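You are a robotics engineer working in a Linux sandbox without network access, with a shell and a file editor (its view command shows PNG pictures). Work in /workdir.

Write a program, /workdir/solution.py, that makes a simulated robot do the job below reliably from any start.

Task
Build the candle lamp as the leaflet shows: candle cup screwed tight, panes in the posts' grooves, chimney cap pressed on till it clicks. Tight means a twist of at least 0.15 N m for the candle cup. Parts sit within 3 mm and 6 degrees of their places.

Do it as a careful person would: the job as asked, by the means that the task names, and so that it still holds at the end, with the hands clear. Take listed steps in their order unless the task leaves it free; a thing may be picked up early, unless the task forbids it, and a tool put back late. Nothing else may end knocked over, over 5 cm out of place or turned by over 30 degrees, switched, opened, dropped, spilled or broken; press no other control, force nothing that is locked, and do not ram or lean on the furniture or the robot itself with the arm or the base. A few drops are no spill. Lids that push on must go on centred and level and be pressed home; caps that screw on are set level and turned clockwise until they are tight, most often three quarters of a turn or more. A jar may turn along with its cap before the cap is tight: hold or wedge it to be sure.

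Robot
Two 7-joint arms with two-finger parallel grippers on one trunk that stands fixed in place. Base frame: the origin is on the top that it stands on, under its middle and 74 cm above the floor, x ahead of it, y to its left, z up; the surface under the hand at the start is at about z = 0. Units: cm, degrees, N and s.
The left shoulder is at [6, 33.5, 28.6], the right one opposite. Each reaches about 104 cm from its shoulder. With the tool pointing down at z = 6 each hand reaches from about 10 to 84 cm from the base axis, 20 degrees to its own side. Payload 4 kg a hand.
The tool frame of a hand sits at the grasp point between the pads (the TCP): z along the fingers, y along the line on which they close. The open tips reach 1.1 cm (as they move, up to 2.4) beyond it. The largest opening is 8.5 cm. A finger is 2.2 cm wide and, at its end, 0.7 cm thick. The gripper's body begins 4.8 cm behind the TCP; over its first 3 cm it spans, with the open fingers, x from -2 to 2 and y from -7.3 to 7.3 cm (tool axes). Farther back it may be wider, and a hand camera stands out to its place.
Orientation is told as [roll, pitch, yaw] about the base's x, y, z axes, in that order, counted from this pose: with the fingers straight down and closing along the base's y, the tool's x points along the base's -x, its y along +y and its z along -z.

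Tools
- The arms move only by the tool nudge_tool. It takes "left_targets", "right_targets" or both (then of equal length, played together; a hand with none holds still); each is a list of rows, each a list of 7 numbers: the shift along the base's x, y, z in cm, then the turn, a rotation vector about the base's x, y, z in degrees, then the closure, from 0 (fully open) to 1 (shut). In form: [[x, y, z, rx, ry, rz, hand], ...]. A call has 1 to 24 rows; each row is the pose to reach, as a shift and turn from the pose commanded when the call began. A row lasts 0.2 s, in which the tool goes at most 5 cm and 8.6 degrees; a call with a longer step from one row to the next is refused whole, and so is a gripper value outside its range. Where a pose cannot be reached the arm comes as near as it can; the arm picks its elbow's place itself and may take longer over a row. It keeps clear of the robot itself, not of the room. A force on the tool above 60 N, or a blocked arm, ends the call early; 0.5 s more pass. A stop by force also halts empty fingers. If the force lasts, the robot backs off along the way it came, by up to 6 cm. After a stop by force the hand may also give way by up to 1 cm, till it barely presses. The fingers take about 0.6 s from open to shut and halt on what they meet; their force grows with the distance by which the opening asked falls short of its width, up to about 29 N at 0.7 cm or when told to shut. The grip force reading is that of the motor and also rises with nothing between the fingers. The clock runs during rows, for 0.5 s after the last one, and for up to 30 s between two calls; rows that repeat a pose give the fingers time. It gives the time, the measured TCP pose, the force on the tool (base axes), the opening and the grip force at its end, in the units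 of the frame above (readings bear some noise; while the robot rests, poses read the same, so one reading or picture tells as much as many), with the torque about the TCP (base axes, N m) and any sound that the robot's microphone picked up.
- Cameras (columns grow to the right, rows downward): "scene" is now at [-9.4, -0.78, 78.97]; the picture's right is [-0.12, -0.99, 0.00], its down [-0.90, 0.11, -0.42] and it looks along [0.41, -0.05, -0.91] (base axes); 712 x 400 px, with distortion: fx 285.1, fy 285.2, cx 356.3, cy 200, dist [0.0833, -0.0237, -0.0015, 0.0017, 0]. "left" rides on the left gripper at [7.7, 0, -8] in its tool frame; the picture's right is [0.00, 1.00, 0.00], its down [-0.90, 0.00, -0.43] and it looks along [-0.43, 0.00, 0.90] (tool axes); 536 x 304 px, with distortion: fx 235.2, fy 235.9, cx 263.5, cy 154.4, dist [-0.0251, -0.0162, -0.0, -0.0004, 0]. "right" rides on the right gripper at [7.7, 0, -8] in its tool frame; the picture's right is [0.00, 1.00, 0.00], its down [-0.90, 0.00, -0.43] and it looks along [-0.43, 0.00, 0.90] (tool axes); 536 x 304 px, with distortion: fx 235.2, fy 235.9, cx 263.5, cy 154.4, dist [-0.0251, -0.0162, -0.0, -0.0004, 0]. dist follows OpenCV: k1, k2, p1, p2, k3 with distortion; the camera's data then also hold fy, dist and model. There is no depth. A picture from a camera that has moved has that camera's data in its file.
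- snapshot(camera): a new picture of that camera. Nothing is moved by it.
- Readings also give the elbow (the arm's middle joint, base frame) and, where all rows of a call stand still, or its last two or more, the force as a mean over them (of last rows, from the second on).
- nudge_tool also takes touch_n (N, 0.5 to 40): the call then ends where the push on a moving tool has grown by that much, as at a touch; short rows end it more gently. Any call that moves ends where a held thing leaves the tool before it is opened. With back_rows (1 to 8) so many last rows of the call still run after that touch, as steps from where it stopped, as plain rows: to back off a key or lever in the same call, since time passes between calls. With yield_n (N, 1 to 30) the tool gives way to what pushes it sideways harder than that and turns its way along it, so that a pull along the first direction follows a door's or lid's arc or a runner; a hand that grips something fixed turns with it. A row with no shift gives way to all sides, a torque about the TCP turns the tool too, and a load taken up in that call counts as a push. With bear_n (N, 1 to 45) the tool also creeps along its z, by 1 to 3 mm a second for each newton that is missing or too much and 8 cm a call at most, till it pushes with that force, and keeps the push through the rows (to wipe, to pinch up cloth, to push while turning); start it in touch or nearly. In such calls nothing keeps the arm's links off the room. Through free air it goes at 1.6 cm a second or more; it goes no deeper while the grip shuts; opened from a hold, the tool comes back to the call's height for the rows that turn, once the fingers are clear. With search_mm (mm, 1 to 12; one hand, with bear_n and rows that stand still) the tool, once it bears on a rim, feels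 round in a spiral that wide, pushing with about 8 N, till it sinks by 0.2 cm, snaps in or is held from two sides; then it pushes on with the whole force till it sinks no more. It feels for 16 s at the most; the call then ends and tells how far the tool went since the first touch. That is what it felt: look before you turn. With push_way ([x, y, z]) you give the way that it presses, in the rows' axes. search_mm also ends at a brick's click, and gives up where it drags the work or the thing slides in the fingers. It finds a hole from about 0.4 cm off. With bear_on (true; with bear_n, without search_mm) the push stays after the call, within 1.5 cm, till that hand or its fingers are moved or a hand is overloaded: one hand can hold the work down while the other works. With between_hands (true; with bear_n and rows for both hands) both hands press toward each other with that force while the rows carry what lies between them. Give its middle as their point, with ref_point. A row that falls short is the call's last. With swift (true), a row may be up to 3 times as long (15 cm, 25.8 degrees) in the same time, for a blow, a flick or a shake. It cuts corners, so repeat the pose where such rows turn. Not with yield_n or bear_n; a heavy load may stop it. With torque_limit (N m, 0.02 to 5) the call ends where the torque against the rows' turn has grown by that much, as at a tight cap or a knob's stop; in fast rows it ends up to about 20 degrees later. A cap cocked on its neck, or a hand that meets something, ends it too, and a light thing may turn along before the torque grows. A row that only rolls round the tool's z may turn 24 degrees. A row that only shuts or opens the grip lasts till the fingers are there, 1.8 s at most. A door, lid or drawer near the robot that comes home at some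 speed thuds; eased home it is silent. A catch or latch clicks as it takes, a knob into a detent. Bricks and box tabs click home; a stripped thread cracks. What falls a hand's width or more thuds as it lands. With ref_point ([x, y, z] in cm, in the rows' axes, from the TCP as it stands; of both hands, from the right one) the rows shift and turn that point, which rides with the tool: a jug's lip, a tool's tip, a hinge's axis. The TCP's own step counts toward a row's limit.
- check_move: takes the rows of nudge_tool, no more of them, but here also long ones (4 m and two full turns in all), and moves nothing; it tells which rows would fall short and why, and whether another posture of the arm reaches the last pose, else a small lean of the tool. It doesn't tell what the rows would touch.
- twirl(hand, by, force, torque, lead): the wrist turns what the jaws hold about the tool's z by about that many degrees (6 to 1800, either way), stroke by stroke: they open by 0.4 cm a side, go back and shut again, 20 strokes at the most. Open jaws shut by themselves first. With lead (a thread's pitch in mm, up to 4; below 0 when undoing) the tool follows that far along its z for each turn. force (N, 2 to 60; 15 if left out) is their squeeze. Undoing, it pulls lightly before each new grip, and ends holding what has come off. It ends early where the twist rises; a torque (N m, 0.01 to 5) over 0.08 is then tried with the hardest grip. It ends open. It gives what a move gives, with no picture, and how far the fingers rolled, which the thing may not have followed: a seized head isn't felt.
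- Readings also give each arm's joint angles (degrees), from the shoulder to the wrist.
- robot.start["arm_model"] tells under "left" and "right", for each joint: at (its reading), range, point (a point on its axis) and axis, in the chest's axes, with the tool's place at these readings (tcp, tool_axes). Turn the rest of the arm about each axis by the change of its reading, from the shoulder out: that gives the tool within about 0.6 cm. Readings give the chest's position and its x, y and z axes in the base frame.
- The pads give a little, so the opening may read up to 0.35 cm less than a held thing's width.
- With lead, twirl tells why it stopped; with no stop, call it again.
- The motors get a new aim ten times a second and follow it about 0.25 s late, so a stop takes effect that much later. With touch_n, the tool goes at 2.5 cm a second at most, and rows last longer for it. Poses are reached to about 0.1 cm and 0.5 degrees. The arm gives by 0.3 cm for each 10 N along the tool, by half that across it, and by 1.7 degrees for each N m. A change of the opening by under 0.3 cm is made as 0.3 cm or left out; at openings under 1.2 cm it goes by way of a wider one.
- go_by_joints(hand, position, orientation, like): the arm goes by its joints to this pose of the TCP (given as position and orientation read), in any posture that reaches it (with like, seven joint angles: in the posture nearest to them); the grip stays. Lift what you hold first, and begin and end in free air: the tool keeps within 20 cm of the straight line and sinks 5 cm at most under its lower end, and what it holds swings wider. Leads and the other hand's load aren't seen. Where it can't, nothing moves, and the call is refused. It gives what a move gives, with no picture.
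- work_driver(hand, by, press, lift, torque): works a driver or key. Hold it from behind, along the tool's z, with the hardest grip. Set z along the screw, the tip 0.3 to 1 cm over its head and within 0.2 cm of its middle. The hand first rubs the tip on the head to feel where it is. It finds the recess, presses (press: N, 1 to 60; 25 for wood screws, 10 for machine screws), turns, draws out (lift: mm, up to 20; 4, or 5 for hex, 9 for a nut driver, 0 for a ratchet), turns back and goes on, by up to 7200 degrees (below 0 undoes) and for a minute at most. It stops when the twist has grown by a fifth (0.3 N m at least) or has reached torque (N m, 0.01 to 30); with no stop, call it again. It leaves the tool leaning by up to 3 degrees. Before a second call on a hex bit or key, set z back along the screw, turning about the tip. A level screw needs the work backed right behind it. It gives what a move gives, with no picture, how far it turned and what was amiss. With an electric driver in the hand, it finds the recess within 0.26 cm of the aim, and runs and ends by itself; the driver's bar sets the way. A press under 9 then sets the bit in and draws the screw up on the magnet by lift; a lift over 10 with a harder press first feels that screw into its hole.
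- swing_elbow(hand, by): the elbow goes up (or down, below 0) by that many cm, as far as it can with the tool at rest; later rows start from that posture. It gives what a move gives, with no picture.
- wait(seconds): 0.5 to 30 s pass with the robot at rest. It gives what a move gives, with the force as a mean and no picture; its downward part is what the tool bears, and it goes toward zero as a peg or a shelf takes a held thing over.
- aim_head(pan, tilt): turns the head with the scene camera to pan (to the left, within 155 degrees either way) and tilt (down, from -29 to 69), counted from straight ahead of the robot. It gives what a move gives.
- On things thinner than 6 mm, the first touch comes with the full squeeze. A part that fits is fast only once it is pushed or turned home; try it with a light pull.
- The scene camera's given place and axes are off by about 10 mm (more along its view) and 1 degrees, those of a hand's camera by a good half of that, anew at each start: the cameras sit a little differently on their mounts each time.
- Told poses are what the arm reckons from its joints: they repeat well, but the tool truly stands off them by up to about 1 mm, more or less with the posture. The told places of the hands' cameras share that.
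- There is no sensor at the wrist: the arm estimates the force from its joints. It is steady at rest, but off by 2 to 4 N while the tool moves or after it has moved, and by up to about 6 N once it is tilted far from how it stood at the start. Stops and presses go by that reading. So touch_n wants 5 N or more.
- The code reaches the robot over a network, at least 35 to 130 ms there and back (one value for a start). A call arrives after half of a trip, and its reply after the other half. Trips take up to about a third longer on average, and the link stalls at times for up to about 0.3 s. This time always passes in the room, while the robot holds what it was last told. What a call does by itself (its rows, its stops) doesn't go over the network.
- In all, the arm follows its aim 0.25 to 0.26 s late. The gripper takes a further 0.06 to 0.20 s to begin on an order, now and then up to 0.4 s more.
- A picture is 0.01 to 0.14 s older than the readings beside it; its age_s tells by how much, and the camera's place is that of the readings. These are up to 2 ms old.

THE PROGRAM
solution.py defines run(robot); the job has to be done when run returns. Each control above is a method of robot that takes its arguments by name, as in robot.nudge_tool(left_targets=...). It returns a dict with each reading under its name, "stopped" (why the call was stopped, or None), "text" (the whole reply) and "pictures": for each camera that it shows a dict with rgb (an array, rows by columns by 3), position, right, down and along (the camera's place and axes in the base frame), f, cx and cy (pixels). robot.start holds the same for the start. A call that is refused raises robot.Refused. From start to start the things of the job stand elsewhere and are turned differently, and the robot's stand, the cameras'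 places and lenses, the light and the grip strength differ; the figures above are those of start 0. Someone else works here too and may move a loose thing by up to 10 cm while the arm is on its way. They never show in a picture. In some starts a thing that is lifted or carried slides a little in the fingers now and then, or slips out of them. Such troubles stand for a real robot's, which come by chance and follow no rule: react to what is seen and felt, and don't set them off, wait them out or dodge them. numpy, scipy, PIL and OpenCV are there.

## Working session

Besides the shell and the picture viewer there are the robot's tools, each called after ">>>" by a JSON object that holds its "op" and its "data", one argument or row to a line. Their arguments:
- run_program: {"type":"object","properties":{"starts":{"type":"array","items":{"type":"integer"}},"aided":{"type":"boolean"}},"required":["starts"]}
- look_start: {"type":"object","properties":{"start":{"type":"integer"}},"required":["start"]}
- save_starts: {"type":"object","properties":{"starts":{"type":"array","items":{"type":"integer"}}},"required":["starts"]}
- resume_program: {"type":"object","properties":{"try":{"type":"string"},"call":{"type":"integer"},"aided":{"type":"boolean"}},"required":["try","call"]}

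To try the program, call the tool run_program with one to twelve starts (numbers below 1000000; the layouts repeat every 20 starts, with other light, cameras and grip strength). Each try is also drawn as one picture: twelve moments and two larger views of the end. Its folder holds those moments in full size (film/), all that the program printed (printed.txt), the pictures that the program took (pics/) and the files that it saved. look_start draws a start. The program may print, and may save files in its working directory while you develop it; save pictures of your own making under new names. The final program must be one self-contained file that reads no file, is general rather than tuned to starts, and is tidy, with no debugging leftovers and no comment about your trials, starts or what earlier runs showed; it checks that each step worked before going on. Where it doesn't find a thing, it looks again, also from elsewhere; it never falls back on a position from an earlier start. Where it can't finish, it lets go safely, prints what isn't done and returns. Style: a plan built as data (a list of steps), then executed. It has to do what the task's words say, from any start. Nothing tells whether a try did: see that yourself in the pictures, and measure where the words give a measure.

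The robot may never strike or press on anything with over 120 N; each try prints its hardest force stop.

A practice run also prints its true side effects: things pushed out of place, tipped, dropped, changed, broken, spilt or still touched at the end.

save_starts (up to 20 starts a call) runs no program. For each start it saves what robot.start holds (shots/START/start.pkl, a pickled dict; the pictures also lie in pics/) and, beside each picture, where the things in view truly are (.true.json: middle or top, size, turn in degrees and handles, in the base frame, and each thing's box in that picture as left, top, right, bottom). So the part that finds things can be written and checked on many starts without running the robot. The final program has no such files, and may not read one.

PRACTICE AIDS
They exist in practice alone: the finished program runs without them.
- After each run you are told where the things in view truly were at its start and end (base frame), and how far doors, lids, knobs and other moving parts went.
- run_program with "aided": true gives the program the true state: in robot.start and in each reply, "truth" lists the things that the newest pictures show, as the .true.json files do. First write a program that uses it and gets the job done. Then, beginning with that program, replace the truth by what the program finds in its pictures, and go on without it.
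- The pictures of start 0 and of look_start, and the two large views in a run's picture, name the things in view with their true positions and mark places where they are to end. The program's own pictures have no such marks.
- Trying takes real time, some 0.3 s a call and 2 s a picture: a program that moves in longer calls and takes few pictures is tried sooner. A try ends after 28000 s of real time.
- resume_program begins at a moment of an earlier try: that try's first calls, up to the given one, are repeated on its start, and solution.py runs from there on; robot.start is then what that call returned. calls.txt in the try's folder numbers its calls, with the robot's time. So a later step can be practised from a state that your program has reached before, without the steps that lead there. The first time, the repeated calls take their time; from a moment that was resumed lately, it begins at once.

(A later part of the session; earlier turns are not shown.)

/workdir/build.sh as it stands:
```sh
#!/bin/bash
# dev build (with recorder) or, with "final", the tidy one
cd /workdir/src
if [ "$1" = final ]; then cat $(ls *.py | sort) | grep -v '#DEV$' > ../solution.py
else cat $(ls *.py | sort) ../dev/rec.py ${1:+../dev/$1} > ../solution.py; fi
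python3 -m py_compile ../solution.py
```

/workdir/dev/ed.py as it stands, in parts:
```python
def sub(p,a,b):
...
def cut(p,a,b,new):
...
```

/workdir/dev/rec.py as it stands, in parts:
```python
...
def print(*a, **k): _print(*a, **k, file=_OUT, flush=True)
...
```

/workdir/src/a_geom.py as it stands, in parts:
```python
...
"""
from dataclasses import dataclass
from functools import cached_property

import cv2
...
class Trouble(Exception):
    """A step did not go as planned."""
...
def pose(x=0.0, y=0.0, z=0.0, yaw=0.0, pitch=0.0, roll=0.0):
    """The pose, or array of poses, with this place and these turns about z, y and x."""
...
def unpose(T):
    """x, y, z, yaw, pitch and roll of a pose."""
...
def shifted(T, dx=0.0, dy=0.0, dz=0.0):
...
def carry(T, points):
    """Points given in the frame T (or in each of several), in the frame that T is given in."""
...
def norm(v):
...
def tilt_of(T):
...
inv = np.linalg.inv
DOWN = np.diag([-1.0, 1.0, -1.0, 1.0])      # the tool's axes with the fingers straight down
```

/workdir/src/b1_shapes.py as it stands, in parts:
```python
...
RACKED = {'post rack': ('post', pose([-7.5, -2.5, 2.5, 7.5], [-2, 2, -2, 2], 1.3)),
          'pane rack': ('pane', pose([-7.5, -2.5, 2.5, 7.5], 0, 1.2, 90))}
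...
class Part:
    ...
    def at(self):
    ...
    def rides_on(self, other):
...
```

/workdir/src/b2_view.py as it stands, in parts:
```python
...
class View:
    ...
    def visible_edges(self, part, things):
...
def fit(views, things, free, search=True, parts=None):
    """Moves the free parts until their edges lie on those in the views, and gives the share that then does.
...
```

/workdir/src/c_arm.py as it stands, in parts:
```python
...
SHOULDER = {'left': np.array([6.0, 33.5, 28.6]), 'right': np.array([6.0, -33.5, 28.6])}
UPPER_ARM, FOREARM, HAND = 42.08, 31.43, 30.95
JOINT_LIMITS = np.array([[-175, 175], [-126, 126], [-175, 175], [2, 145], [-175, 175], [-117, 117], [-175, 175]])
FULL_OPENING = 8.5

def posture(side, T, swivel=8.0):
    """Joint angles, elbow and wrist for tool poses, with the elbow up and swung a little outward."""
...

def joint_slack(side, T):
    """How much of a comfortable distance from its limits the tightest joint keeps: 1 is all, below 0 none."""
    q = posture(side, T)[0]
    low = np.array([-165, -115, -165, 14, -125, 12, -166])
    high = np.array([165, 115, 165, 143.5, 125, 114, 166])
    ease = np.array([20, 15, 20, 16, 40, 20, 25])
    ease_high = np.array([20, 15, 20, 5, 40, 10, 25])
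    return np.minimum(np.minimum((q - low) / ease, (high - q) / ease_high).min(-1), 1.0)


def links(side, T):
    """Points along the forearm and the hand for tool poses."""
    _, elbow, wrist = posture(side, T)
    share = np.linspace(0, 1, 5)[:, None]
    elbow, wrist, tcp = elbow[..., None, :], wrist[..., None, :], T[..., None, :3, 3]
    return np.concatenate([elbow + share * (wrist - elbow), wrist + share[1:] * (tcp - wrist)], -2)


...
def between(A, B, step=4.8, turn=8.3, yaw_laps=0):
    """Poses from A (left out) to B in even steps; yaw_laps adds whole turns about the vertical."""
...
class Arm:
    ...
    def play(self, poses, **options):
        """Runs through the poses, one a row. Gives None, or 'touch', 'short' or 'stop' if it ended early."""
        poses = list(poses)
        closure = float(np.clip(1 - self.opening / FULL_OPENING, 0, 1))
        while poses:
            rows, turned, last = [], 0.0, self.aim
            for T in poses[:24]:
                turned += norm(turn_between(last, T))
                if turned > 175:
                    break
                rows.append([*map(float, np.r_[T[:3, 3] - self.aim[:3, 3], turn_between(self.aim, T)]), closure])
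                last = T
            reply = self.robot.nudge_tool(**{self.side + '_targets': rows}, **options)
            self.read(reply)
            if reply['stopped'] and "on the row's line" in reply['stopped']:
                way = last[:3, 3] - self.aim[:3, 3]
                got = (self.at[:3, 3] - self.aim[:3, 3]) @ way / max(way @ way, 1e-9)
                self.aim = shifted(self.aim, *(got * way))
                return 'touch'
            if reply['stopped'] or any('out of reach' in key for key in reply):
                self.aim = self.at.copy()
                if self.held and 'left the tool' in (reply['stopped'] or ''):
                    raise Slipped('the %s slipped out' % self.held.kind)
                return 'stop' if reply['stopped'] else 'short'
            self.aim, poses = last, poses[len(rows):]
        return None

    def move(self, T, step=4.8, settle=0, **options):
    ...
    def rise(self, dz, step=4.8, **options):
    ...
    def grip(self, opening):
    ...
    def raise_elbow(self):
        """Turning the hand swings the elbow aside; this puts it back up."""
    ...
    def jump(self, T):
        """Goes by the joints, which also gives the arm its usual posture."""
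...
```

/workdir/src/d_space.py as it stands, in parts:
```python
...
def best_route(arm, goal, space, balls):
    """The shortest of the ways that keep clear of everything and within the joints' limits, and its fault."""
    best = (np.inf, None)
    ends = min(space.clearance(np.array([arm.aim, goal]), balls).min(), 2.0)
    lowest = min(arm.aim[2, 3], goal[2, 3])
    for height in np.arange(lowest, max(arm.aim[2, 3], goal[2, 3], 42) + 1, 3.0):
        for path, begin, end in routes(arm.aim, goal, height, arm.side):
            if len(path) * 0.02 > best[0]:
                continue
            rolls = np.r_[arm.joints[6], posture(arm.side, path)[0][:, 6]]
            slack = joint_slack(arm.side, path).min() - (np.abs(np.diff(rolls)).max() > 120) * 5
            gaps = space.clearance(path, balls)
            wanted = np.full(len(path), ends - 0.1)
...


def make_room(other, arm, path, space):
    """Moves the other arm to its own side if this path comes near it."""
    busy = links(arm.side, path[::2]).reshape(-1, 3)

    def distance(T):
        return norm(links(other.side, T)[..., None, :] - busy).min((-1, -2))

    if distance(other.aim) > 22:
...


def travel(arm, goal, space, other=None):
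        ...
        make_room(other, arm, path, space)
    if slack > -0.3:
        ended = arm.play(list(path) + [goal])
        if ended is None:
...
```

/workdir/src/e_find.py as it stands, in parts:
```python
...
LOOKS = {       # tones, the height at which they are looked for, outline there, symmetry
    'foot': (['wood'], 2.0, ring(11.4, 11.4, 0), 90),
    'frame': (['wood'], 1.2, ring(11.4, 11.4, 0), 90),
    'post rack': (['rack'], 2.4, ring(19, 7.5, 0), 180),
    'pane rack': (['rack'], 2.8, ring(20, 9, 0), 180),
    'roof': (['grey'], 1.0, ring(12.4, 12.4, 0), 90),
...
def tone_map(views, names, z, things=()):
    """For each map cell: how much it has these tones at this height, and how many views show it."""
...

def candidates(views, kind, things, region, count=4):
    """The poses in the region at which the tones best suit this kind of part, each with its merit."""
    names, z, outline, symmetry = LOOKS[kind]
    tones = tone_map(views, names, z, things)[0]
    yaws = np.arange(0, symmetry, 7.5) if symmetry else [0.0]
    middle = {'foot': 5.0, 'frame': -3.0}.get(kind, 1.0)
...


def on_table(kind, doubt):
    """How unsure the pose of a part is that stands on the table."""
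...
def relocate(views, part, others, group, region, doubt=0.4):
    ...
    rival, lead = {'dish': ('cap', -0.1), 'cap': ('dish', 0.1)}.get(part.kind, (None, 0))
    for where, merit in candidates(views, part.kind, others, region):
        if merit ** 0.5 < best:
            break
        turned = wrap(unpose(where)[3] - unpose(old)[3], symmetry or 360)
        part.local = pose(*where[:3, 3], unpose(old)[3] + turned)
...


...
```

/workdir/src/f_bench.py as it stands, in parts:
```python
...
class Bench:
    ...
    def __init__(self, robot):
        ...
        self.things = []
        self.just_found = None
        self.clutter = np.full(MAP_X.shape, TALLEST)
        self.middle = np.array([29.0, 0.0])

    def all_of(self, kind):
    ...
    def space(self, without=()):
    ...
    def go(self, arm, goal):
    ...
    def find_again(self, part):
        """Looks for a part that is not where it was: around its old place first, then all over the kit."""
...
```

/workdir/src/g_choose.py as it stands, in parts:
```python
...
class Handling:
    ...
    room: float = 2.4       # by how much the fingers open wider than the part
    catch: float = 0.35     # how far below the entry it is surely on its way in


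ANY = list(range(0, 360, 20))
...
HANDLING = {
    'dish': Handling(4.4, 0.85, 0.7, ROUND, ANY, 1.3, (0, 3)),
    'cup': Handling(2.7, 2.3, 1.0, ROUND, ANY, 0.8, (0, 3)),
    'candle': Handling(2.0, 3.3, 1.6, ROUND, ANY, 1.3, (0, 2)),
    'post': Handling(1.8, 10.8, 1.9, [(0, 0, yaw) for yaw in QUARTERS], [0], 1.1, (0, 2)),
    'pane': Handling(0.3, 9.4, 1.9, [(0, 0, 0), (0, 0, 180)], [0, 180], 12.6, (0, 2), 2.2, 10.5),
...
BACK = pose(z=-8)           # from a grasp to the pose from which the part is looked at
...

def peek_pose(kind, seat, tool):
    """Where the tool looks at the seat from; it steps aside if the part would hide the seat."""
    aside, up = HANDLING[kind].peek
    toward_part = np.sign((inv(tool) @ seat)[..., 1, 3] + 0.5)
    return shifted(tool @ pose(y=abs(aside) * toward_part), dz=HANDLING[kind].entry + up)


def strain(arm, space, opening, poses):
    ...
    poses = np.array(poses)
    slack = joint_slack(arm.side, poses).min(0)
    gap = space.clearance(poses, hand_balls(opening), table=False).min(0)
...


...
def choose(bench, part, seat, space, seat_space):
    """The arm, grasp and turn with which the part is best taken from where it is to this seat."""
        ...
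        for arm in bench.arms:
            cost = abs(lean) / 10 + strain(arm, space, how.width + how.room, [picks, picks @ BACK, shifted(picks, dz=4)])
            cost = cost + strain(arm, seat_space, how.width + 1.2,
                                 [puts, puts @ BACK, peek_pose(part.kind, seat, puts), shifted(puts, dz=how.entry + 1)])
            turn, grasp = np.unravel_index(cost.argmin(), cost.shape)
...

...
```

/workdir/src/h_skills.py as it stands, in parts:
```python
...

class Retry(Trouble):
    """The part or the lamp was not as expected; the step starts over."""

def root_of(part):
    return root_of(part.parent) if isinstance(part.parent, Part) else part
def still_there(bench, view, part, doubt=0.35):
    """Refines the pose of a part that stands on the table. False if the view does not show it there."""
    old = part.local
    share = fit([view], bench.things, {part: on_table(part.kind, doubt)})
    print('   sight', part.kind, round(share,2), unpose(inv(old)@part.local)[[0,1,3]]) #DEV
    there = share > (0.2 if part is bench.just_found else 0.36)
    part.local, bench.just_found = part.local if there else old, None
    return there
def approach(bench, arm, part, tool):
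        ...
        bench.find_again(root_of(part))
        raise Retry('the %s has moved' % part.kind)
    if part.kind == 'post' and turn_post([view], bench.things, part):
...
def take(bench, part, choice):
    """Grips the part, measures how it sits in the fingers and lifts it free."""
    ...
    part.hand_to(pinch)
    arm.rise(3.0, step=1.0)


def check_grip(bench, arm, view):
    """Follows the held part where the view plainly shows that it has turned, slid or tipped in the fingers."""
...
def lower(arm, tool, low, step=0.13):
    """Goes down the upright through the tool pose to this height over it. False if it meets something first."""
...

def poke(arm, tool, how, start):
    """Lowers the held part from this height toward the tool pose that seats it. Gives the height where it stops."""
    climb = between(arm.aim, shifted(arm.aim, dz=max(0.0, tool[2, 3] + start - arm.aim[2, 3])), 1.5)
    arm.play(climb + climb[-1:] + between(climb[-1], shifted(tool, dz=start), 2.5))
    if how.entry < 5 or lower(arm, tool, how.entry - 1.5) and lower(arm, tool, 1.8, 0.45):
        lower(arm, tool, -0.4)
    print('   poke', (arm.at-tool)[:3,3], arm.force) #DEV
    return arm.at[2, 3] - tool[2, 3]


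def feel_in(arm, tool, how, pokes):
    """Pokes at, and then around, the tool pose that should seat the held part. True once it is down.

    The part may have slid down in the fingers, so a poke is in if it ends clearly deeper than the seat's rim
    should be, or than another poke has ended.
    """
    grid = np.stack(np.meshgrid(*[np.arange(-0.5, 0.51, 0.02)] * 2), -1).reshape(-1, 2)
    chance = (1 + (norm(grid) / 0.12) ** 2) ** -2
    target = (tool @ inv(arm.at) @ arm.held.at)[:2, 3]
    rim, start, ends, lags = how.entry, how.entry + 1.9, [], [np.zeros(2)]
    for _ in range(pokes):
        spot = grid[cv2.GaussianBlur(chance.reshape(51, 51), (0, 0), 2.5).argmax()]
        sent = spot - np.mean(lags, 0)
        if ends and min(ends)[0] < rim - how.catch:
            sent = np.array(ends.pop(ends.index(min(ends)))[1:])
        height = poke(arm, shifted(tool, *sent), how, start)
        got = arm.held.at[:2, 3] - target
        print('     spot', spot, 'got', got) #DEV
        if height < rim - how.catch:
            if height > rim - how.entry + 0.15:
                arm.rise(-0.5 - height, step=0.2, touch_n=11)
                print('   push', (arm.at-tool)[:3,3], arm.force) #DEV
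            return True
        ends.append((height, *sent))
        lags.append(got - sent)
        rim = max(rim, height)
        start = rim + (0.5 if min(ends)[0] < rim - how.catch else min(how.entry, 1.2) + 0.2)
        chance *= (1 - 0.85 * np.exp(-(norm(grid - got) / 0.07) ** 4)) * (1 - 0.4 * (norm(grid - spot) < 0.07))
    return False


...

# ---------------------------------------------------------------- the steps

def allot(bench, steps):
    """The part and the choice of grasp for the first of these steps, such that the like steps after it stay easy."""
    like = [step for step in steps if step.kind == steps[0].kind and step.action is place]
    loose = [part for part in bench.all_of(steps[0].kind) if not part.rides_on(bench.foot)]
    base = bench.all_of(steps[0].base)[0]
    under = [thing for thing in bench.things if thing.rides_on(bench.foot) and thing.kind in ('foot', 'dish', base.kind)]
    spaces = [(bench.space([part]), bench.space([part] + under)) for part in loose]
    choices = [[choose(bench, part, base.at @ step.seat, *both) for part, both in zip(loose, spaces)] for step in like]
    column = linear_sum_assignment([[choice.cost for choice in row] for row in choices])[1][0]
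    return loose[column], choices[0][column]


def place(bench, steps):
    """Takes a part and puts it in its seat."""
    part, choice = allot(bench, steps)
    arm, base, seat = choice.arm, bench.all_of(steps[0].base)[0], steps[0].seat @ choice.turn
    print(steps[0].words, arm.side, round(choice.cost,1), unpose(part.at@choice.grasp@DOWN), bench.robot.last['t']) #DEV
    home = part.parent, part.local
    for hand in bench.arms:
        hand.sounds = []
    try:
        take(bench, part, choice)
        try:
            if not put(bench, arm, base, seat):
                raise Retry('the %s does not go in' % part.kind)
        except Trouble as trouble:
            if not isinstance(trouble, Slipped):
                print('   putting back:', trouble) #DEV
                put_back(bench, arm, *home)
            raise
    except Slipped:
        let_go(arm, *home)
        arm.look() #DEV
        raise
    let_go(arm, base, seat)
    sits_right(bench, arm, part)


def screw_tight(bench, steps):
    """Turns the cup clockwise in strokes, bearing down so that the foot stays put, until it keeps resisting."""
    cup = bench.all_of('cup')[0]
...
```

```bash
cd /workdir && cat runs/023_start2/out.txt | cut -c1-200
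```

```text
0 [-0.04  0.07  0.  ] [-2.6  0.3  3.3]
1 [0.   0.   1.02] [ 0.   -0.03  1.04] [-0.01 -0.02  0.02] [-0.8  0.7  7.2]
2 [0.02 0.   0.01] [-0.6 -0.2  2.5]
3 [-0.04  0.01 -0.01] [ 0.2 -0.3  3.1]
4 [-0.05  0.06  1.  ] [-0.05 -0.02 -0.01] [-1.  -1.7  8.6]
5 [-0.07  0.04  0.02] [-0.2 -0.7  2.9]
6 [-0.04  0.02  0.02] [ 0.7 -0.1  4.8]
7 [-0.05  0.04  0.1 ] [ 0.5 -2.4  3.3]
8 [-0.02  0.    1.12] [-0.01 -0.03  1.13] [-0.01 -0.06  1.1 ] [-1.  -0.7  1.6]
9 [-0.04  0.03  1.1 ] [-0.06  0.02  0.13] [-1.3 -0.4  0.8]
10 [-0.03  0.    0.1 ] [-0.2 -1.1  3.7]
[([32.0, 2.2, 1.7], 0), ([27.2, -1.1, 7.8], 0), ([26.0, 16.6, 8.2], 0), ([31.0, 12.6, 8.2], 0), ([36.0, 16.6, 8.2], 0)]
11 [0.03 0.03 0.1 ] [-1.5  0.6  2.9]
12 [-0.2  -0.13  1.21] [-0.2  -0.15  1.21] [-0.19 -0.13  1.21] [-0.9 -0.6  0.3]
13 [-0.01  0.02  0.11] [-1.6 -0.2  2.6]
14 [-0.07  0.04  0.1 ] [-1.7 -1.   3.6]
15 [ 0.12 -0.09  1.21] [ 0.13 -0.1   1.21] [ 0.11 -0.08  1.21] [-0.9 -1.3  0.4]
16 [-0.01  0.14  1.19] [-0.06  0.11  1.18] [-0.05  0.08  1.22] [-0.9 -1.1  0.4]
17 [0.01 0.04 1.12] [-0.04  0.07  0.22] [ 0.  -0.2  1.3]
18 [-0.04 -0.02  1.22] [-0.07 -0.08  0.19] [-0.8  1.3  9.7]
19 [-0.07  0.04  0.21] [-1.5 -1.1  3.5]
20 [-0.11  0.02  1.18] [-0.1   0.03  0.21] [-0.8 -1.5 -0.1]
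21 [-0.05 -0.02  1.06] [-0.05 -0.01  0.2 ] [ 0.4  0.7 10.1]
[([31.9, 2.2, 1.7], 0), ([27.2, -1.1, 7.8], 0), ([26.0, 16.6, 8.2], 0), ([31.0, 12.6, 8.2], 0), ([36.0, 16.6, 8.2], 0)]
22 [-0.07  0.04  0.22] [-1.  -1.   3.2]
23 [-0.05  0.03  1.05] [-0.07  0.01  0.2 ] [-2.8  0.9  9.7]
24 [0.05 0.07 1.32] [ 0.02 -0.01  1.27] [-0.04  0.03  0.2 ] [ 0.3 -0.7  4.9]
25 [ 0.   -0.01  1.24] [ 0.   -0.04  1.22] [ 0.02 -0.03  1.21] [-1.1 -0.7  0.7]
26 [0.02 0.03 1.22] [0.02 0.01 1.23] [ 0.04 -0.03  1.2 ] [-0.8 -1.8 -0.6]
27 [-0.02  0.02  1.2 ] [-0.02 -0.01  1.19] [-0.04 -0.12  1.16] [-1.2 -1.8 -0.2]
28 [ 0.   -0.02  0.2 ] [-0.1 -0.8  2.5]
29 [-0.09  0.01  0.2 ] [-0.9 -0.8  1.5]
30 [-0.08  0.02  0.2 ] [-1.2 -1.3  1.7]
31 [-0.1  -0.04  1.22] [-0.09 -0.03  1.24] [-0.07 -0.05  1.24] [-0.7  0.2 -0.3]
32 [-0.04  0.    1.21] [-0.03 -0.03  1.23] [-0.03 -0.03  1.22] [-1.3 -1.4 -0.5]
[([31.8, 2.2, 1.7], 0), ([27.2, -1.2, 8.8], 1), ([26.0, 16.6, 8.2], 0), ([31.0, 12.6, 8.2], 0), ([36.0, 16.6, 8.2], 0)]
33 [-0.03  0.07  0.2 ] [ 0.1 -1.3  3.2]
34 [-0.12  0.04  1.2 ] [-0.11  0.03  0.21] [-2.5  1.7  9.5]
35 [-0.01 -0.04  1.27] [-0.03 -0.03  1.25] [-0.02 -0.04  1.25] [-1.2 -0.8  1.5]
36 [-0.07  0.07  0.2 ] [ 0.  -0.5  3.4]
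37 [-0.03  0.03  0.21] [-1.5 -2.   5.1]
38 [-0.06 -0.11  1.31] [-0.05 -0.13  1.31] [-0.02 -0.12  1.31] [-1.9 -1.   0.6]
39 [-0.04 -0.02  1.19] [-0.04 -0.04  1.21] [-0.07  0.    0.22] [-1.   0.6  8.6]
40 [ 0.01 -0.01  1.21] [0.02 0.   0.23] [-1.7  0.5 10.1]
41 [-0.09 -0.05  1.21] [-0.09 -0.04  0.19] [ 0.7  0.7 10.8]
42 [-0.03  0.02  1.18] [-0.03  0.03  0.22] [-1.1  0.6  1.1]
43 [-0.07  0.04  0.21] [-0.2 -1.2  2.2]
[([31.8, 2.2, 1.7], 0), ([27.1, -1.1, 7.8], 1), ([26.0, 16.6, 8.2], 0), ([31.0, 12.6, 8.2], 0), ([36.0, 16.6, 8.2], 0)]
```

```bash
cd /workdir && cat > dev/st.py <<'E'
"""spread of the checks in a batch"""
import sys,glob,re,numpy as np
np.set_printoptions(precision=2,suppress=True,linewidth=200)
num=lambda s:np.array([float(x) for x in re.findall(r'-?\d+\.?\d*',s)])
P={};S={};H={}
for f in sorted(sum((glob.glob(f'/workdir/runs/{r}_start*/out.txt') for r in sys.argv[1:]),[])):
    for l in open(f):
        if not l.startswith(' '):
            kind=next((x for x in l.split() if x in('dish','candle','post','pane','frame','roof','cap')),None)
            if 'candle cup' in l: kind='cup'
            if 'chimney' in l: kind='cap'
        elif ' placed ' in l: P.setdefault(kind,[]).append(num(l)[:7])
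        elif ' sight ' in l: S.setdefault((kind,l.split('sight ')[1].split(' 0')[0].split(' 1')[0].split(' nan')[0]),[]).append(num(l)[0])
        elif ' held ' in l and 'stop' not in l: H.setdefault(kind,[]).append(num(l)[0])
for k,v in P.items(): v=np.array(v); print('placed',k,len(v),'share',np.sort(v[:,0])[:4],'max off',np.abs(v[:,1:]).max(0))
for k,v in S.items(): print('sight',k,len(v),np.sort(v)[:7])
for k,v in H.items(): print('held',k,len(v),np.sort(v)[:5])
E
python3 dev/st.py 021 022; cat dev/ed.py dev/q6.py
```

```text
placed dish 12 share [0.53 0.56 0.63 0.65] max off [0.16 0.15 0.55 0.   5.09 4.74]
placed cup 12 share [0.48 0.6  0.63 0.64] max off [0.16 0.09 0.14 0.   2.77 1.48]
placed candle 12 share [0.66 0.72 0.88 0.88] max off [0.14 0.12 0.2  0.   1.02 1.05]
placed post 47 share [0.27 0.37 0.45 0.45] max off [0.29 0.22 0.25 4.17 1.11 0.99]
placed pane 42 share [0.57 0.59 0.6  0.62] max off [0.07 0.49 0.15 0.   1.28 2.09]
placed frame 10 share [0.77 0.78 0.78 0.84] max off [0.05 0.02 0.1  0.08 0.46 0.34]
placed roof 10 share [0.42 0.42 0.46 0.5 ] max off [0.04 0.02 0.08 0.08 0.59 0.43]
placed cap 9 share [0.5  0.54 0.67 0.71] max off [0.16 0.07 0.19 0.   2.64 1.4 ]
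sight ('dish', 'dish') 12 [0.47 0.48 0.56 0.65 0.66 0.7  0.73]
sight ('dish', 'foot') 24 [0.6  0.6  0.65 0.67 0.69 0.7  0.73]
sight ('cup', 'cup') 14 [0.03 0.65 0.67 0.75 0.75 0.75 0.76]
sight ('cup', 'foot') 28 [0.47 0.54 0.61 0.63 0.67 0.7  0.7 ]
sight (None, 'foot') 20 [0.69 0.74 0.76 0.76 0.77 0.79 0.79]
sight ('candle', 'candle') 12 [0.61 0.61 0.62 0.7  0.77 0.87 0.88]
sight ('candle', 'foot') 20 [0.62 0.66 0.68 0.69 0.69 0.71 0.73]
sight ('post', 'post rack') 51 [0.4  0.49 0.49 0.5  0.53 0.54 0.54]
sight ('post', 'foot') 103 [0.57 0.6  0.6  0.61 0.61 0.62 0.62]
sight ('pane', 'pane rack') 43 [0.41 0.44 0.44 0.46 0.47 0.48 0.5 ]
sight ('pane', 'foot') 88 [0.39 0.43 0.44 0.45 0.47 0.48 0.48]
sight ('frame', 'frame') 12 [0.84 0.86 0.87 0.88 0.9  0.9  0.9 ]
sight ('frame', 'foot') 32 [0.   0.   0.   0.   0.   0.   0.47]
sight ('roof', 'roof') 13 [0.09 0.4  0.4  0.47 0.48 0.49 0.51]
sight ('roof', 'foot') 14 [0.63 0.67 0.69 0.7  0.7  0.7  0.73]
sight ('cap', 'cap') 10 [0.66 0.67 0.68 0.7  0.76 0.79 0.81]
sight ('cap', 'foot') 22 [0.42 0.45 0.46 0.46 0.48 0.48 0.49]
held dish 12 [0.6  0.6  0.63 0.64 0.65]
held cup 12 [0.58 0.65 0.71 0.72 0.73]
held candle 12 [0.48 0.51 0.58 0.59 0.63]
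held post 49 [0.42 0.45 0.46 0.46 0.47]
held pane 43 [0.37 0.42 0.43 0.45 0.47]
held frame 12 [0.53 0.62 0.62 0.68 0.75]
held roof 12 [0.33 0.42 0.43 0.5  0.56]
held cap 10 [0.42 0.49 0.53 0.54 0.56]
def sub(p,a,b):
    p='/workdir/src/'+p; s=open(p).read(); assert s.count(a)==1,(p,a,s.count(a)); open(p,'w').write(s.replace(a,b))
def cut(p,a,b,new):
    p='/workdir/src/'+p; s=open(p).read(); i=s.index(a); j=s.index(b,i) if b else len(s); open(p,'w').write(s[:i]+new+s[j:])
from q2 import *
for s in map(int,sys.argv[1:]):
    b=cached(s); o=f'{s:2d}'; t=time.time()
    for i,st in enumerate(PLAN):
        if st.action is place:
            part,c=allot(b,PLAN[i:]); base=b.all_of(st.base)[0]
            o+=f" {st.kind[:4]}:{c.arm.side[0]}{unpose(c.grasp@DOWN)[4]:+.0f}/{c.cost:.1f}"
            part.parent,part.local=base,st.seat@c.turn
        elif st.kind=='cup': arm,S=choose_stroke(b,part); o+=f' scr:{arm.side[0]}{len(S)}'
        else: arm,T=choose_press(b,part); o+=f' press:{arm.side[0]}{unpose(T@DOWN)[4]:+.0f}'
    print(o,f'{time.time()-t:.0f}s',flush=True)
```

```bash
cd /workdir/dev && cp -r ../src /tmp/src_022 && python3 - <<'E'
from ed import *
# --- arm
sub('c_arm.py','''def joint_slack(side, T):
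    """How much of a comfortable distance from its limits the tightest joint keeps: 1 is all, below 0 none."""
    q = posture(side, T)[0]
    low = np.array([-165, -115, -165, 14, -125, 12, -166])
    high = np.array([165, 115, 165, 143.5, 125, 114, 166])
    ease = np.array([20, 15, 20, 16, 40, 20, 25])
    ease_high = np.array([20, 15, 20, 5, 40, 10, 25])
    return np.minimum(np.minimum((q - low) / ease, (high - q) / ease_high).min(-1), 1.0)


def links(side, T):
    """Points along the forearm and the hand for tool poses."""
    _, elbow, wrist = posture(side, T)
    share = np.linspace(0, 1, 5)[:, None]
    elbow, wrist, tcp = elbow[..., None, :], wrist[..., None, :], T[..., None, :3, 3]
    return np.concatenate([elbow + share * (wrist - elbow), wrist + share[1:] * (tcp - wrist)], -2)
''','''def links(T, elbow, wrist):
    """Points along the forearm and the hand."""
    share = np.linspace(0, 1, 5)[:, None]
    elbow, wrist, tcp = elbow[..., None, :], wrist[..., None, :], T[..., None, :3, 3]
    return np.concatenate([elbow + share * (wrist - elbow), wrist + share[1:] * (tcp - wrist)], -2)


def slack_of(side, T):
    """How much the arm keeps of a comfortable distance from its joints' ends and the other arm's shoulder.

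    1 is all of it, below 0 none.
    """
    q, elbow, wrist = posture(side, T)
    low, low_ease = np.array([[-165, -115, -165, 14, -125, 12, -166], [20, 15, 20, 16, 40, 20, 25]])
    high, high_ease = np.array([[165, 115, 165, 143.5, 125, 114, 166], [20, 15, 20, 5, 40, 10, 25]])
    apart = links(T, elbow, wrist) - SHOULDER[side] * [1, -1, 1]
    apart[..., 2] = np.minimum(apart[..., 2], 0)
    joints = np.minimum((q - low) / low_ease, (high - q) / high_ease).min(-1)
    return np.minimum(np.minimum(joints, (norm(apart).min(-1) - 13) / 3), 1.0)
''')
sub('c_arm.py',"JOINT_LIMITS = np.array([[-175, 175], [-126, 126], [-175, 175], [2, 145], [-175, 175], [-117, 117], [-175, 175]])\n","")
sub('c_arm.py',"        poses = list(poses)\n","        poses = [T for A, B in zip([self.aim, *poses], poses) for T in between(A, B, 4.95, 8.5)]\n")
# --- space
sub('d_space.py',"slack = joint_slack(arm.side, path)","slack = slack_of(arm.side, path)")
sub('d_space.py','''    busy = links(arm.side, path[::2]).reshape(-1, 3)

    def distance(T):
        return norm(links(other.side, T)[..., None, :] - busy).min((-1, -2))
''','''    busy = links(path[::2], *posture(arm.side, path[::2])[1:]).reshape(-1, 3)

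    def distance(T):
        return norm(links(T, *posture(other.side, T)[1:])[..., None, :] - busy).min((-1, -2))
''')
cut('d_space.py',"    if slack > -0.3:\n",None,'''    start, ended = arm.aim, 'short'
    if slack > -0.3:
        ended = arm.play([*path, goal])
    if ended is None:
        return arm.raise_elbow()
    if ended == 'short':
        height = 27 - min(0.0, (carry(arm.aim, balls[:, :3])[:, 2] - arm.aim[2, 3]).min())
        arm.rise(max(0.0, height - arm.aim[2, 3]))
        for above in (height, height - 4, height - 8):
            if arm.at[2, 3] > height - 6 and arm.jump(shifted(goal, dz=max(0.0, above - goal[2, 3]))):
                if arm.move(goal, settle=1) is None:
                    return
    arm.failures += [start, goal]
    raise Trouble('the %s arm does not get through' % arm.side)
''')
# --- choose
sub('g_choose.py',"slack = joint_slack(arm.side, poses)","slack = slack_of(arm.side, poses)")
sub('g_choose.py',"[picks, picks @ BACK, shifted(picks, dz=4)])","[picks, picks @ BACK, shifted(picks, dz=3), shifted(picks, dz=9)])")
sub('g_choose.py','''    catch: float = 0.35     # how far below the entry it is surely on its way in
''','''    catch: float = 0.35     # how far below the entry it is surely on its way in
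    shove: float = 0.0      # the push, in N, that helps it over the lead-in of its seat
''')
sub('g_choose.py',"ROUND, ANY, 1.3, (0, 2)),","ROUND, ANY, 1.3, (0, 2), shove=13),")
sub('g_choose.py',"[0], 1.1, (0, 2)),","[0], 1.1, (0, 2), shove=13),")
sub('g_choose.py','''def peek_pose(kind, seat, tool):''','''def peek_pose(how, seat, tool):''')
sub('g_choose.py','''    aside, up = HANDLING[kind].peek
''','''    aside, up = how.peek
''')
sub('g_choose.py',"dz=HANDLING[kind].entry + up)","dz=how.entry + up)")
sub('g_choose.py',"peek_pose(part.kind, seat, puts)","peek_pose(how, seat, puts)")
sub('a_geom.py',"from dataclasses import dataclass\nfrom functools import cached_property\n","from dataclasses import dataclass, replace\nfrom functools import cached_property\nfrom itertools import islice\n")
# --- find
sub('e_find.py','''def candidates(views, kind, things, region, count=4):
    """The poses in the region at which the tones best suit this kind of part, each with its merit."""
    names, z, outline, symmetry = LOOKS[kind]
    tones = tone_map(views, names, z, things)[0]
''','''def candidates(views, kind, things, region, count=4, level=0.0):
    """The spots in the region at which the tones best suit such a part standing at this level, with their merits."""
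    names, z, outline, symmetry = LOOKS[kind]
    tones = tone_map(views, names, level + z, things)[0]
''')
sub('e_find.py','''    for where, merit in candidates(views, part.kind, others, region):
        if merit ** 0.5 < best:
            break
''','''    top = ([part] + [thing for kind in ('frame', 'roof') for thing in group if thing.kind == kind])[-1]
    spots = list(candidates(views, top.kind, others, region, level=top.at[2, 3]))
    for where, merit in spots + [(old, 0.5)] * (part.kind == 'foot' and len(group) > 1):
        if merit ** 0.5 < best:
            continue
''')
# --- skills
cut('h_skills.py',"class Retry(Trouble)","def root_of",'')
cut('h_skills.py',"def poke(arm","# ---------------------------------------------------------------- the steps",'''def poke(arm, tool, how, start):
    """Lowers the held part from this height toward the tool pose that seats it. Gives the height where it stops."""
    climb = between(arm.aim, shifted(arm.aim, dz=max(0.0, tool[2, 3] + start - arm.aim[2, 3])), 1.5)
    arm.play(climb + climb[-1:] + between(climb[-1], shifted(tool, dz=start), 2.5))
    if how.entry < 5 or lower(arm, tool, how.entry - 1.5) and lower(arm, tool, 1.8, 0.45):
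        lower(arm, tool, -0.7)
    if how.shove and arm.at[2, 3] - tool[2, 3] > 0.15:
        print('   shove from', (arm.at-tool)[:3,3]) #DEV
        arm.move(shifted(tool, dz=-0.7), step=0.2, touch_n=how.shove)
    print('   poke', (arm.at-tool)[:3,3], arm.force) #DEV
    return arm.at[2, 3] - tool[2, 3]


def likeliest_spot(misses):
    """Where the seat most likely is, given the x, y and height at which pokes were blocked.

    A seat may have a lead-in, on which a poke that nearly meets it ends a little lower.
    """
    spots = np.stack(np.meshgrid(*[np.linspace(-0.5, 0.5, 51)] * 2), -1).reshape(-1, 2)
    chance = (1 + (norm(spots) / 0.12) ** 2) ** -2
    if misses:
        misses = np.array(misses)
        gaps = norm(spots[:, None] - misses[:, :2])
        rims = misses[:, 2] + np.array([0, 0.11])[:, None, None] * np.clip((0.18 - gaps) / 0.09, 0, 1)
        uneven = rims - np.median(rims, -1, keepdims=True)
        chance *= (1 - 0.8 * np.exp(-(gaps / 0.07) ** 4)).prod(-1)
        chance *= (0.1 + np.exp(-(uneven / 0.04) ** 2)).prod(-1).sum(0)
    return spots[cv2.GaussianBlur(chance.reshape(51, 51), (0, 0), 2.5).argmax()]


def feel_in(arm, tool, how):
    """Pokes at, and then around, the tool pose that should seat the held part; yields whether it is down.

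    The part may have slid down in the fingers, so a poke is in if it ends clearly deeper than the seat's rim
    should be, or than another poke has ended.
    """
    bottom = (inv(arm.at) @ arm.held.at)[:, 3]
    rim, start, misses, aims, lags = how.entry, how.entry + 1.9, [], {}, [np.zeros(2)]
    while True:
        if aims and min(aims) < rim - how.catch:
            aim, start = aims.pop(min(aims)), rim + 0.5
        else:
            aim = likeliest_spot(misses) - np.mean(lags, 0)
        height = poke(arm, shifted(tool, *aim), how, start)
        got = ((arm.at - tool) @ bottom)[:2]
        print('     aim', aim, 'got', got) #DEV
        down = -0.55 < height < rim - how.catch
        if down and height > rim - how.entry + 0.15 and not how.shove:
            arm.rise(-0.5 - height, step=0.2, touch_n=11)
            print('   push', (arm.at-tool)[:3,3], arm.force) #DEV
        yield down
        misses.append([*got, height])
        lags.append(got - aim)
        aims[height], rim = aim, max(rim, height)
        start = rim + min(how.entry, 1.2) + 0.2


def put(bench, arm, base, seat, how):
    """Carries the held part over this seat on the base and feels it in, looking again after every few pokes."""
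    part, root, aimed, pokes = arm.held, root_of(base), None, None

    def tool():
        return base.at @ seat @ inv(inv(arm.at) @ part.at)

    for look in range(6):
        bench.go(arm, peek_pose(how, base.at @ seat, tool()))
        view = arm.look()
        if not still_there(bench, view, root):
            bench.find_again(root)
            continue
        check_grip(bench, arm, view)
        if aimed is None or look == 4 or norm((tool() - aimed)[:3, 3]) > 0.25:
            aimed = tool()
            pokes = feel_in(arm, aimed, how)
        before = root.local
        if any(islice(pokes, 4)):
            if base is not root or still_there(bench, arm.look(), root) and norm((root.at - before)[:2, 3]) < 0.5:
                root.local = before
                return
            aimed = None
        arm.rise(tool()[2, 3] + how.entry + 2.5 - arm.aim[2, 3], step=1.5)
    arm.failures.append(tool())
    raise Trouble('the %s does not go in' % part.kind)


def let_go(arm, parent, local):
    """Opens the fingers on a part that now has this place, and draws back."""
    part, arm.held = arm.held, None
    part.parent, part.local = parent, local
    arm.grip(HANDLING[part.kind].width + 1.2)
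    arm.move(arm.aim @ BACK, step=2.5)


def put_back(bench, arm, parent, local):
    """Returns the held part to its rack or its spot on the table; failing that, sets it down below the hand."""
    try:
        if parent is None:
            bench.go(arm, shifted(local @ inv(inv(arm.at) @ arm.held.at), dz=3))
        else:
            put(bench, arm, parent, local, replace(HANDLING[arm.held.kind], entry=2.8 - local[2, 3], catch=0.6))
    except Trouble as trouble:
        print('   not back:', trouble) #DEV
        parent = parent if isinstance(trouble, Slipped) else None #DEV
    arm.rise(-arm.held.at[2, 3] - 0.3, step=0.3, touch_n=5)
    let_go(arm, parent, local)


def shows_seated(bench, arm, part):
    """Whether the hand's camera shows the part in its seat."""
    view, seat = arm.look(), part.local
    fit([view], bench.things, {bench.foot: on_table('foot', 0.2)})
    square = part.kind in ('frame', 'roof')
    share = fit([view], bench.things, {part: [0.15, 0.15, 0.4, 1.5, 3, 3] if square else [0.15] * 3 + [0, 1.5, 1.5]})
    off = inv(seat) @ part.local
    print('   placed', round(share,2), unpose(off)) #DEV
    seated = share > 0.3 and norm(off[:3, 3]) < (0.35 if square else 0.6) and tilt_of(off) < (3 if square else 8)
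    part.local = seat @ pose(*off[:2, 3], 0, unpose(off)[3]) if square and seated else seat
    return seated


''')
E
sed -i 's/raise Retry(/raise Trouble(/' ../src/h_skills.py; grep -n "Retry\|sits_right" ../src/*.py
```

```text
../src/h_skills.py:253:    sits_right(bench, arm, part)
../src/h_skills.py:334:        except (Retry, Slipped) as trouble:
```

```bash
cd /workdir/dev && python3 - <<'E'
from ed import *
cut('h_skills.py',"def put_back(","def shows_seated",'''def put_back(bench, arm, parent, local):
    """Returns the held part to where it came from; failing that, sets it down below the hand."""
    how = HANDLING[arm.held.kind]
    with suppress(Trouble):
        if parent is None:
            bench.go(arm, shifted(local @ inv(inv(arm.at) @ arm.held.at), dz=3))
        else:
            put(bench, arm, parent, local, replace(how, entry=1.4, catch=0.5) if parent.kind in RACKED else how)
    with suppress(Slipped):
        if arm.width > how.width / 2:
            arm.rise(-arm.held.at[2, 3] - 0.3, step=0.3, touch_n=5)
    let_go(arm, parent, local)


''')
cut('h_skills.py',"def allot(","def screw_tight",'''def allot(bench, steps):
    """The part and the choice of grasp for the first of these steps, such that the like steps after it stay easy."""
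    parts = bench.all_of(steps[0].kind)
    loose = [part for part in parts if part is bench.doubted] or [part for part in parts if not part.rides_on(bench.foot)]
    like = [step for step in steps if step.kind == steps[0].kind and step.action is place][:len(loose)]
    base = bench.all_of(steps[0].base)[0]
    under = [thing for thing in bench.things if thing.rides_on(bench.foot) and thing.kind in ('foot', 'dish', base.kind)]
    spaces = [(bench.space([part] + under * (part is bench.doubted)), bench.space([part] + under)) for part in loose]
    choices = [[choose(bench, part, base.at @ step.seat, *both) for part, both in zip(loose, spaces)] for step in like]
    column = linear_sum_assignment([[choice.cost for choice in row] for row in choices])[1][0]
    return loose[column], choices[0][column]


def place(bench, steps):
    """Takes a part and puts it in its seat. One that feels in but does not look it is lifted and seated once more."""
    part, choice = allot(bench, steps)
    arm, base, seat = choice.arm, bench.all_of(steps[0].base)[0], steps[0].seat @ choice.turn
    print(steps[0].words, arm.side, round(choice.cost,1), unpose(part.at@choice.grasp@DOWN), bench.robot.last['t']) #DEV
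    home = part.parent, part.local
    for hand in bench.arms:
        hand.sounds = []
    try:
        take(bench, part, choice)
        put(bench, arm, base, seat, HANDLING[part.kind])
    except Slipped:
        let_go(arm, *home)
        arm.look() #DEV
        raise
    except Trouble as trouble:
        if arm.held:
            print('   putting back:', trouble) #DEV
            put_back(bench, arm, *home)
        raise
    let_go(arm, base, seat)
    bench.doubted = None if shows_seated(bench, arm, part) or part is bench.doubted else part
    if bench.doubted:
        raise Trouble('the %s does not look seated' % part.kind)


''')
sub('h_skills.py','''        except (Retry, Slipped) as trouble:
            print('   retry:', trouble) #DEV
            if not tries_left:
''','''        except Trouble as trouble:
            print('   retry:', trouble) #DEV
            if not tries_left:
''')
sub('h_skills.py',"    except Trouble as trouble:\n        print('Stopped","    except (Trouble, robot.Refused) as trouble:\n        print('Stopped")
sub('a_geom.py',"from dataclasses import","from contextlib import suppress\nfrom dataclasses import")
sub('f_bench.py',"        self.just_found = None\n","        self.just_found = None              # a part that has only now been found again\n        self.doubted = None                 # a part that is to be seated once more\n")
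sub('h_skills.py','''    old = part.local
    share = fit([view], bench.things, {part: on_table(part.kind, doubt)})
''','''    old = part.local
    if sum(len(view.visible_edges(thing, bench.things)) for thing in bench.things if thing.rides_on(part)) < 8:
        return True
    share = fit([view], bench.things, {part: on_table(part.kind, doubt)})
''')
sub('h_skills.py','"""Refines the pose of a part that stands on the table. False if the view does not show it there."""','"""Refines the pose of a part that stands on the table. False if the view should show it there and does not."""')
sub('h_skills.py',"    arm.rise(3.0, step=1.0)\n","    if arm.rise(3.0, step=1.0):\n        arm.failures.append(arm.aim)\n        raise Trouble('the %s does not come up' % part.kind)\n")
E
cd .. && ./build.sh && python3 dev/q6.py 10 11 13 19 6 2 && cat dev/q2.py
```

```text
10 dish:l+8/0.8 cup:r+0/1.1 scr:r22 cand:r-8/18.3 post:r+32/6.2 post:r+0/0.0 post:l+8/0.9 post:l+0/0.6 pane:r+0/4.7 pane:r+0/1.8 pane:r+0/0.0 pane:r-16/2.9 fram:r-16/2.2 roof:r+0/0.0 cap:r+0/0.5 press:r+0 3s
11 dish:l+16/1.6 cup:l+16/1.9 scr:r22 cand:r+0/0.4 post:r+0/0.0 post:r+0/0.0 post:r-8/0.8 post:r+0/0.0 pane:r+0/4.5 pane:r+0/0.0 pane:r+0/1.2 pane:r+0/0.4 fram:r+0/0.7 roof:r+0/0.1 cap:l+32/4.3 press:r+0 3s
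13 dish:r-8/1.6 cup:r-8/1.2 scr:r22 cand:r+0/1.2 post:r+0/0.0 post:r+0/0.0 post:l+16/1.6 post:r-8/0.8 pane:r+0/1.2 pane:r+0/1.8 pane:r+0/4.3 pane:r+0/0.0 fram:r+0/0.7 roof:r+0/0.0 cap:r-32/3.2 press:r+0 3s
19 dish:l+0/2.7 cup:l-8/1.0 scr:l22 cand:l+0/0.7 post:l-8/0.9 post:l+0/0.0 post:l+0/0.0 post:l+0/0.4 pane:l+0/4.6 pane:l+0/1.7 pane:l+0/0.2 pane:r+24/3.7 fram:r+24/2.4 roof:l+0/0.0 cap:l-32/3.6 press:l+0 3s
 6 dish:l+0/0.0 cup:l+0/0.0 scr:l22 cand:l+0/1.2 post:l+0/0.0 post:l+0/0.0 post:l+0/0.0 post:l+0/0.7 pane:l+0/1.1 pane:l+0/4.3 pane:l+0/0.0 pane:l+0/0.0 fram:l+0/0.2 roof:r+0/0.0 cap:l+0/0.7 press:r+0 2s
 2 dish:r+0/0.7 cup:r-16/1.6 scr:l22 cand:l+0/0.0 post:l+0/0.0 post:l+0/0.0 post:l+0/0.0 post:l+0/0.0 pane:l+0/4.1 pane:l+0/1.2 pane:r-40/8.1 pane:l+0/0.0 fram:l+0/0.0 roof:r+0/0.2 cap:r-16/4.1 press:r+0 3s
from q1 import *
def cached(s):
    d=pickle.load(open(f'/tmp/bench{s}.pkl','rb')); L=load(f'017_start{s}'); b=Bench(FakeRobot(L[0]['reply']))
    b.things=[Part(k,l) for k,l,_ in d['things']]
    for t,(_,_,p) in zip(b.things,d['things']): t.parent=None if p is None else b.things[p]
    b.clutter=d['clutter']; return b
if __name__=='__main__':
  for s in map(int,sys.argv[1:]):
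    b=cached(s); o=f'{s:2d}'; t=time.time()
    for i,st in enumerate(PLAN):
        part,c=allot(b,PLAN[i:]); base=b.all_of(st.base)[0]
        o+=f" {st.kind[:4]}:{c.arm.side[0]}{unpose(c.grasp@DOWN)[4]:+.0f}/{c.cost:.1f}"
        part.parent,part.local=base,st.seat@c.turn
        if st.kind=='cup': o+=str(tuple(map(int,strokes(c.arm,b.space([part]),part.at@c.grasp,part.at[:2,3]))))
    print(o,f'{time.time()-t:.0f}s',flush=True)
```

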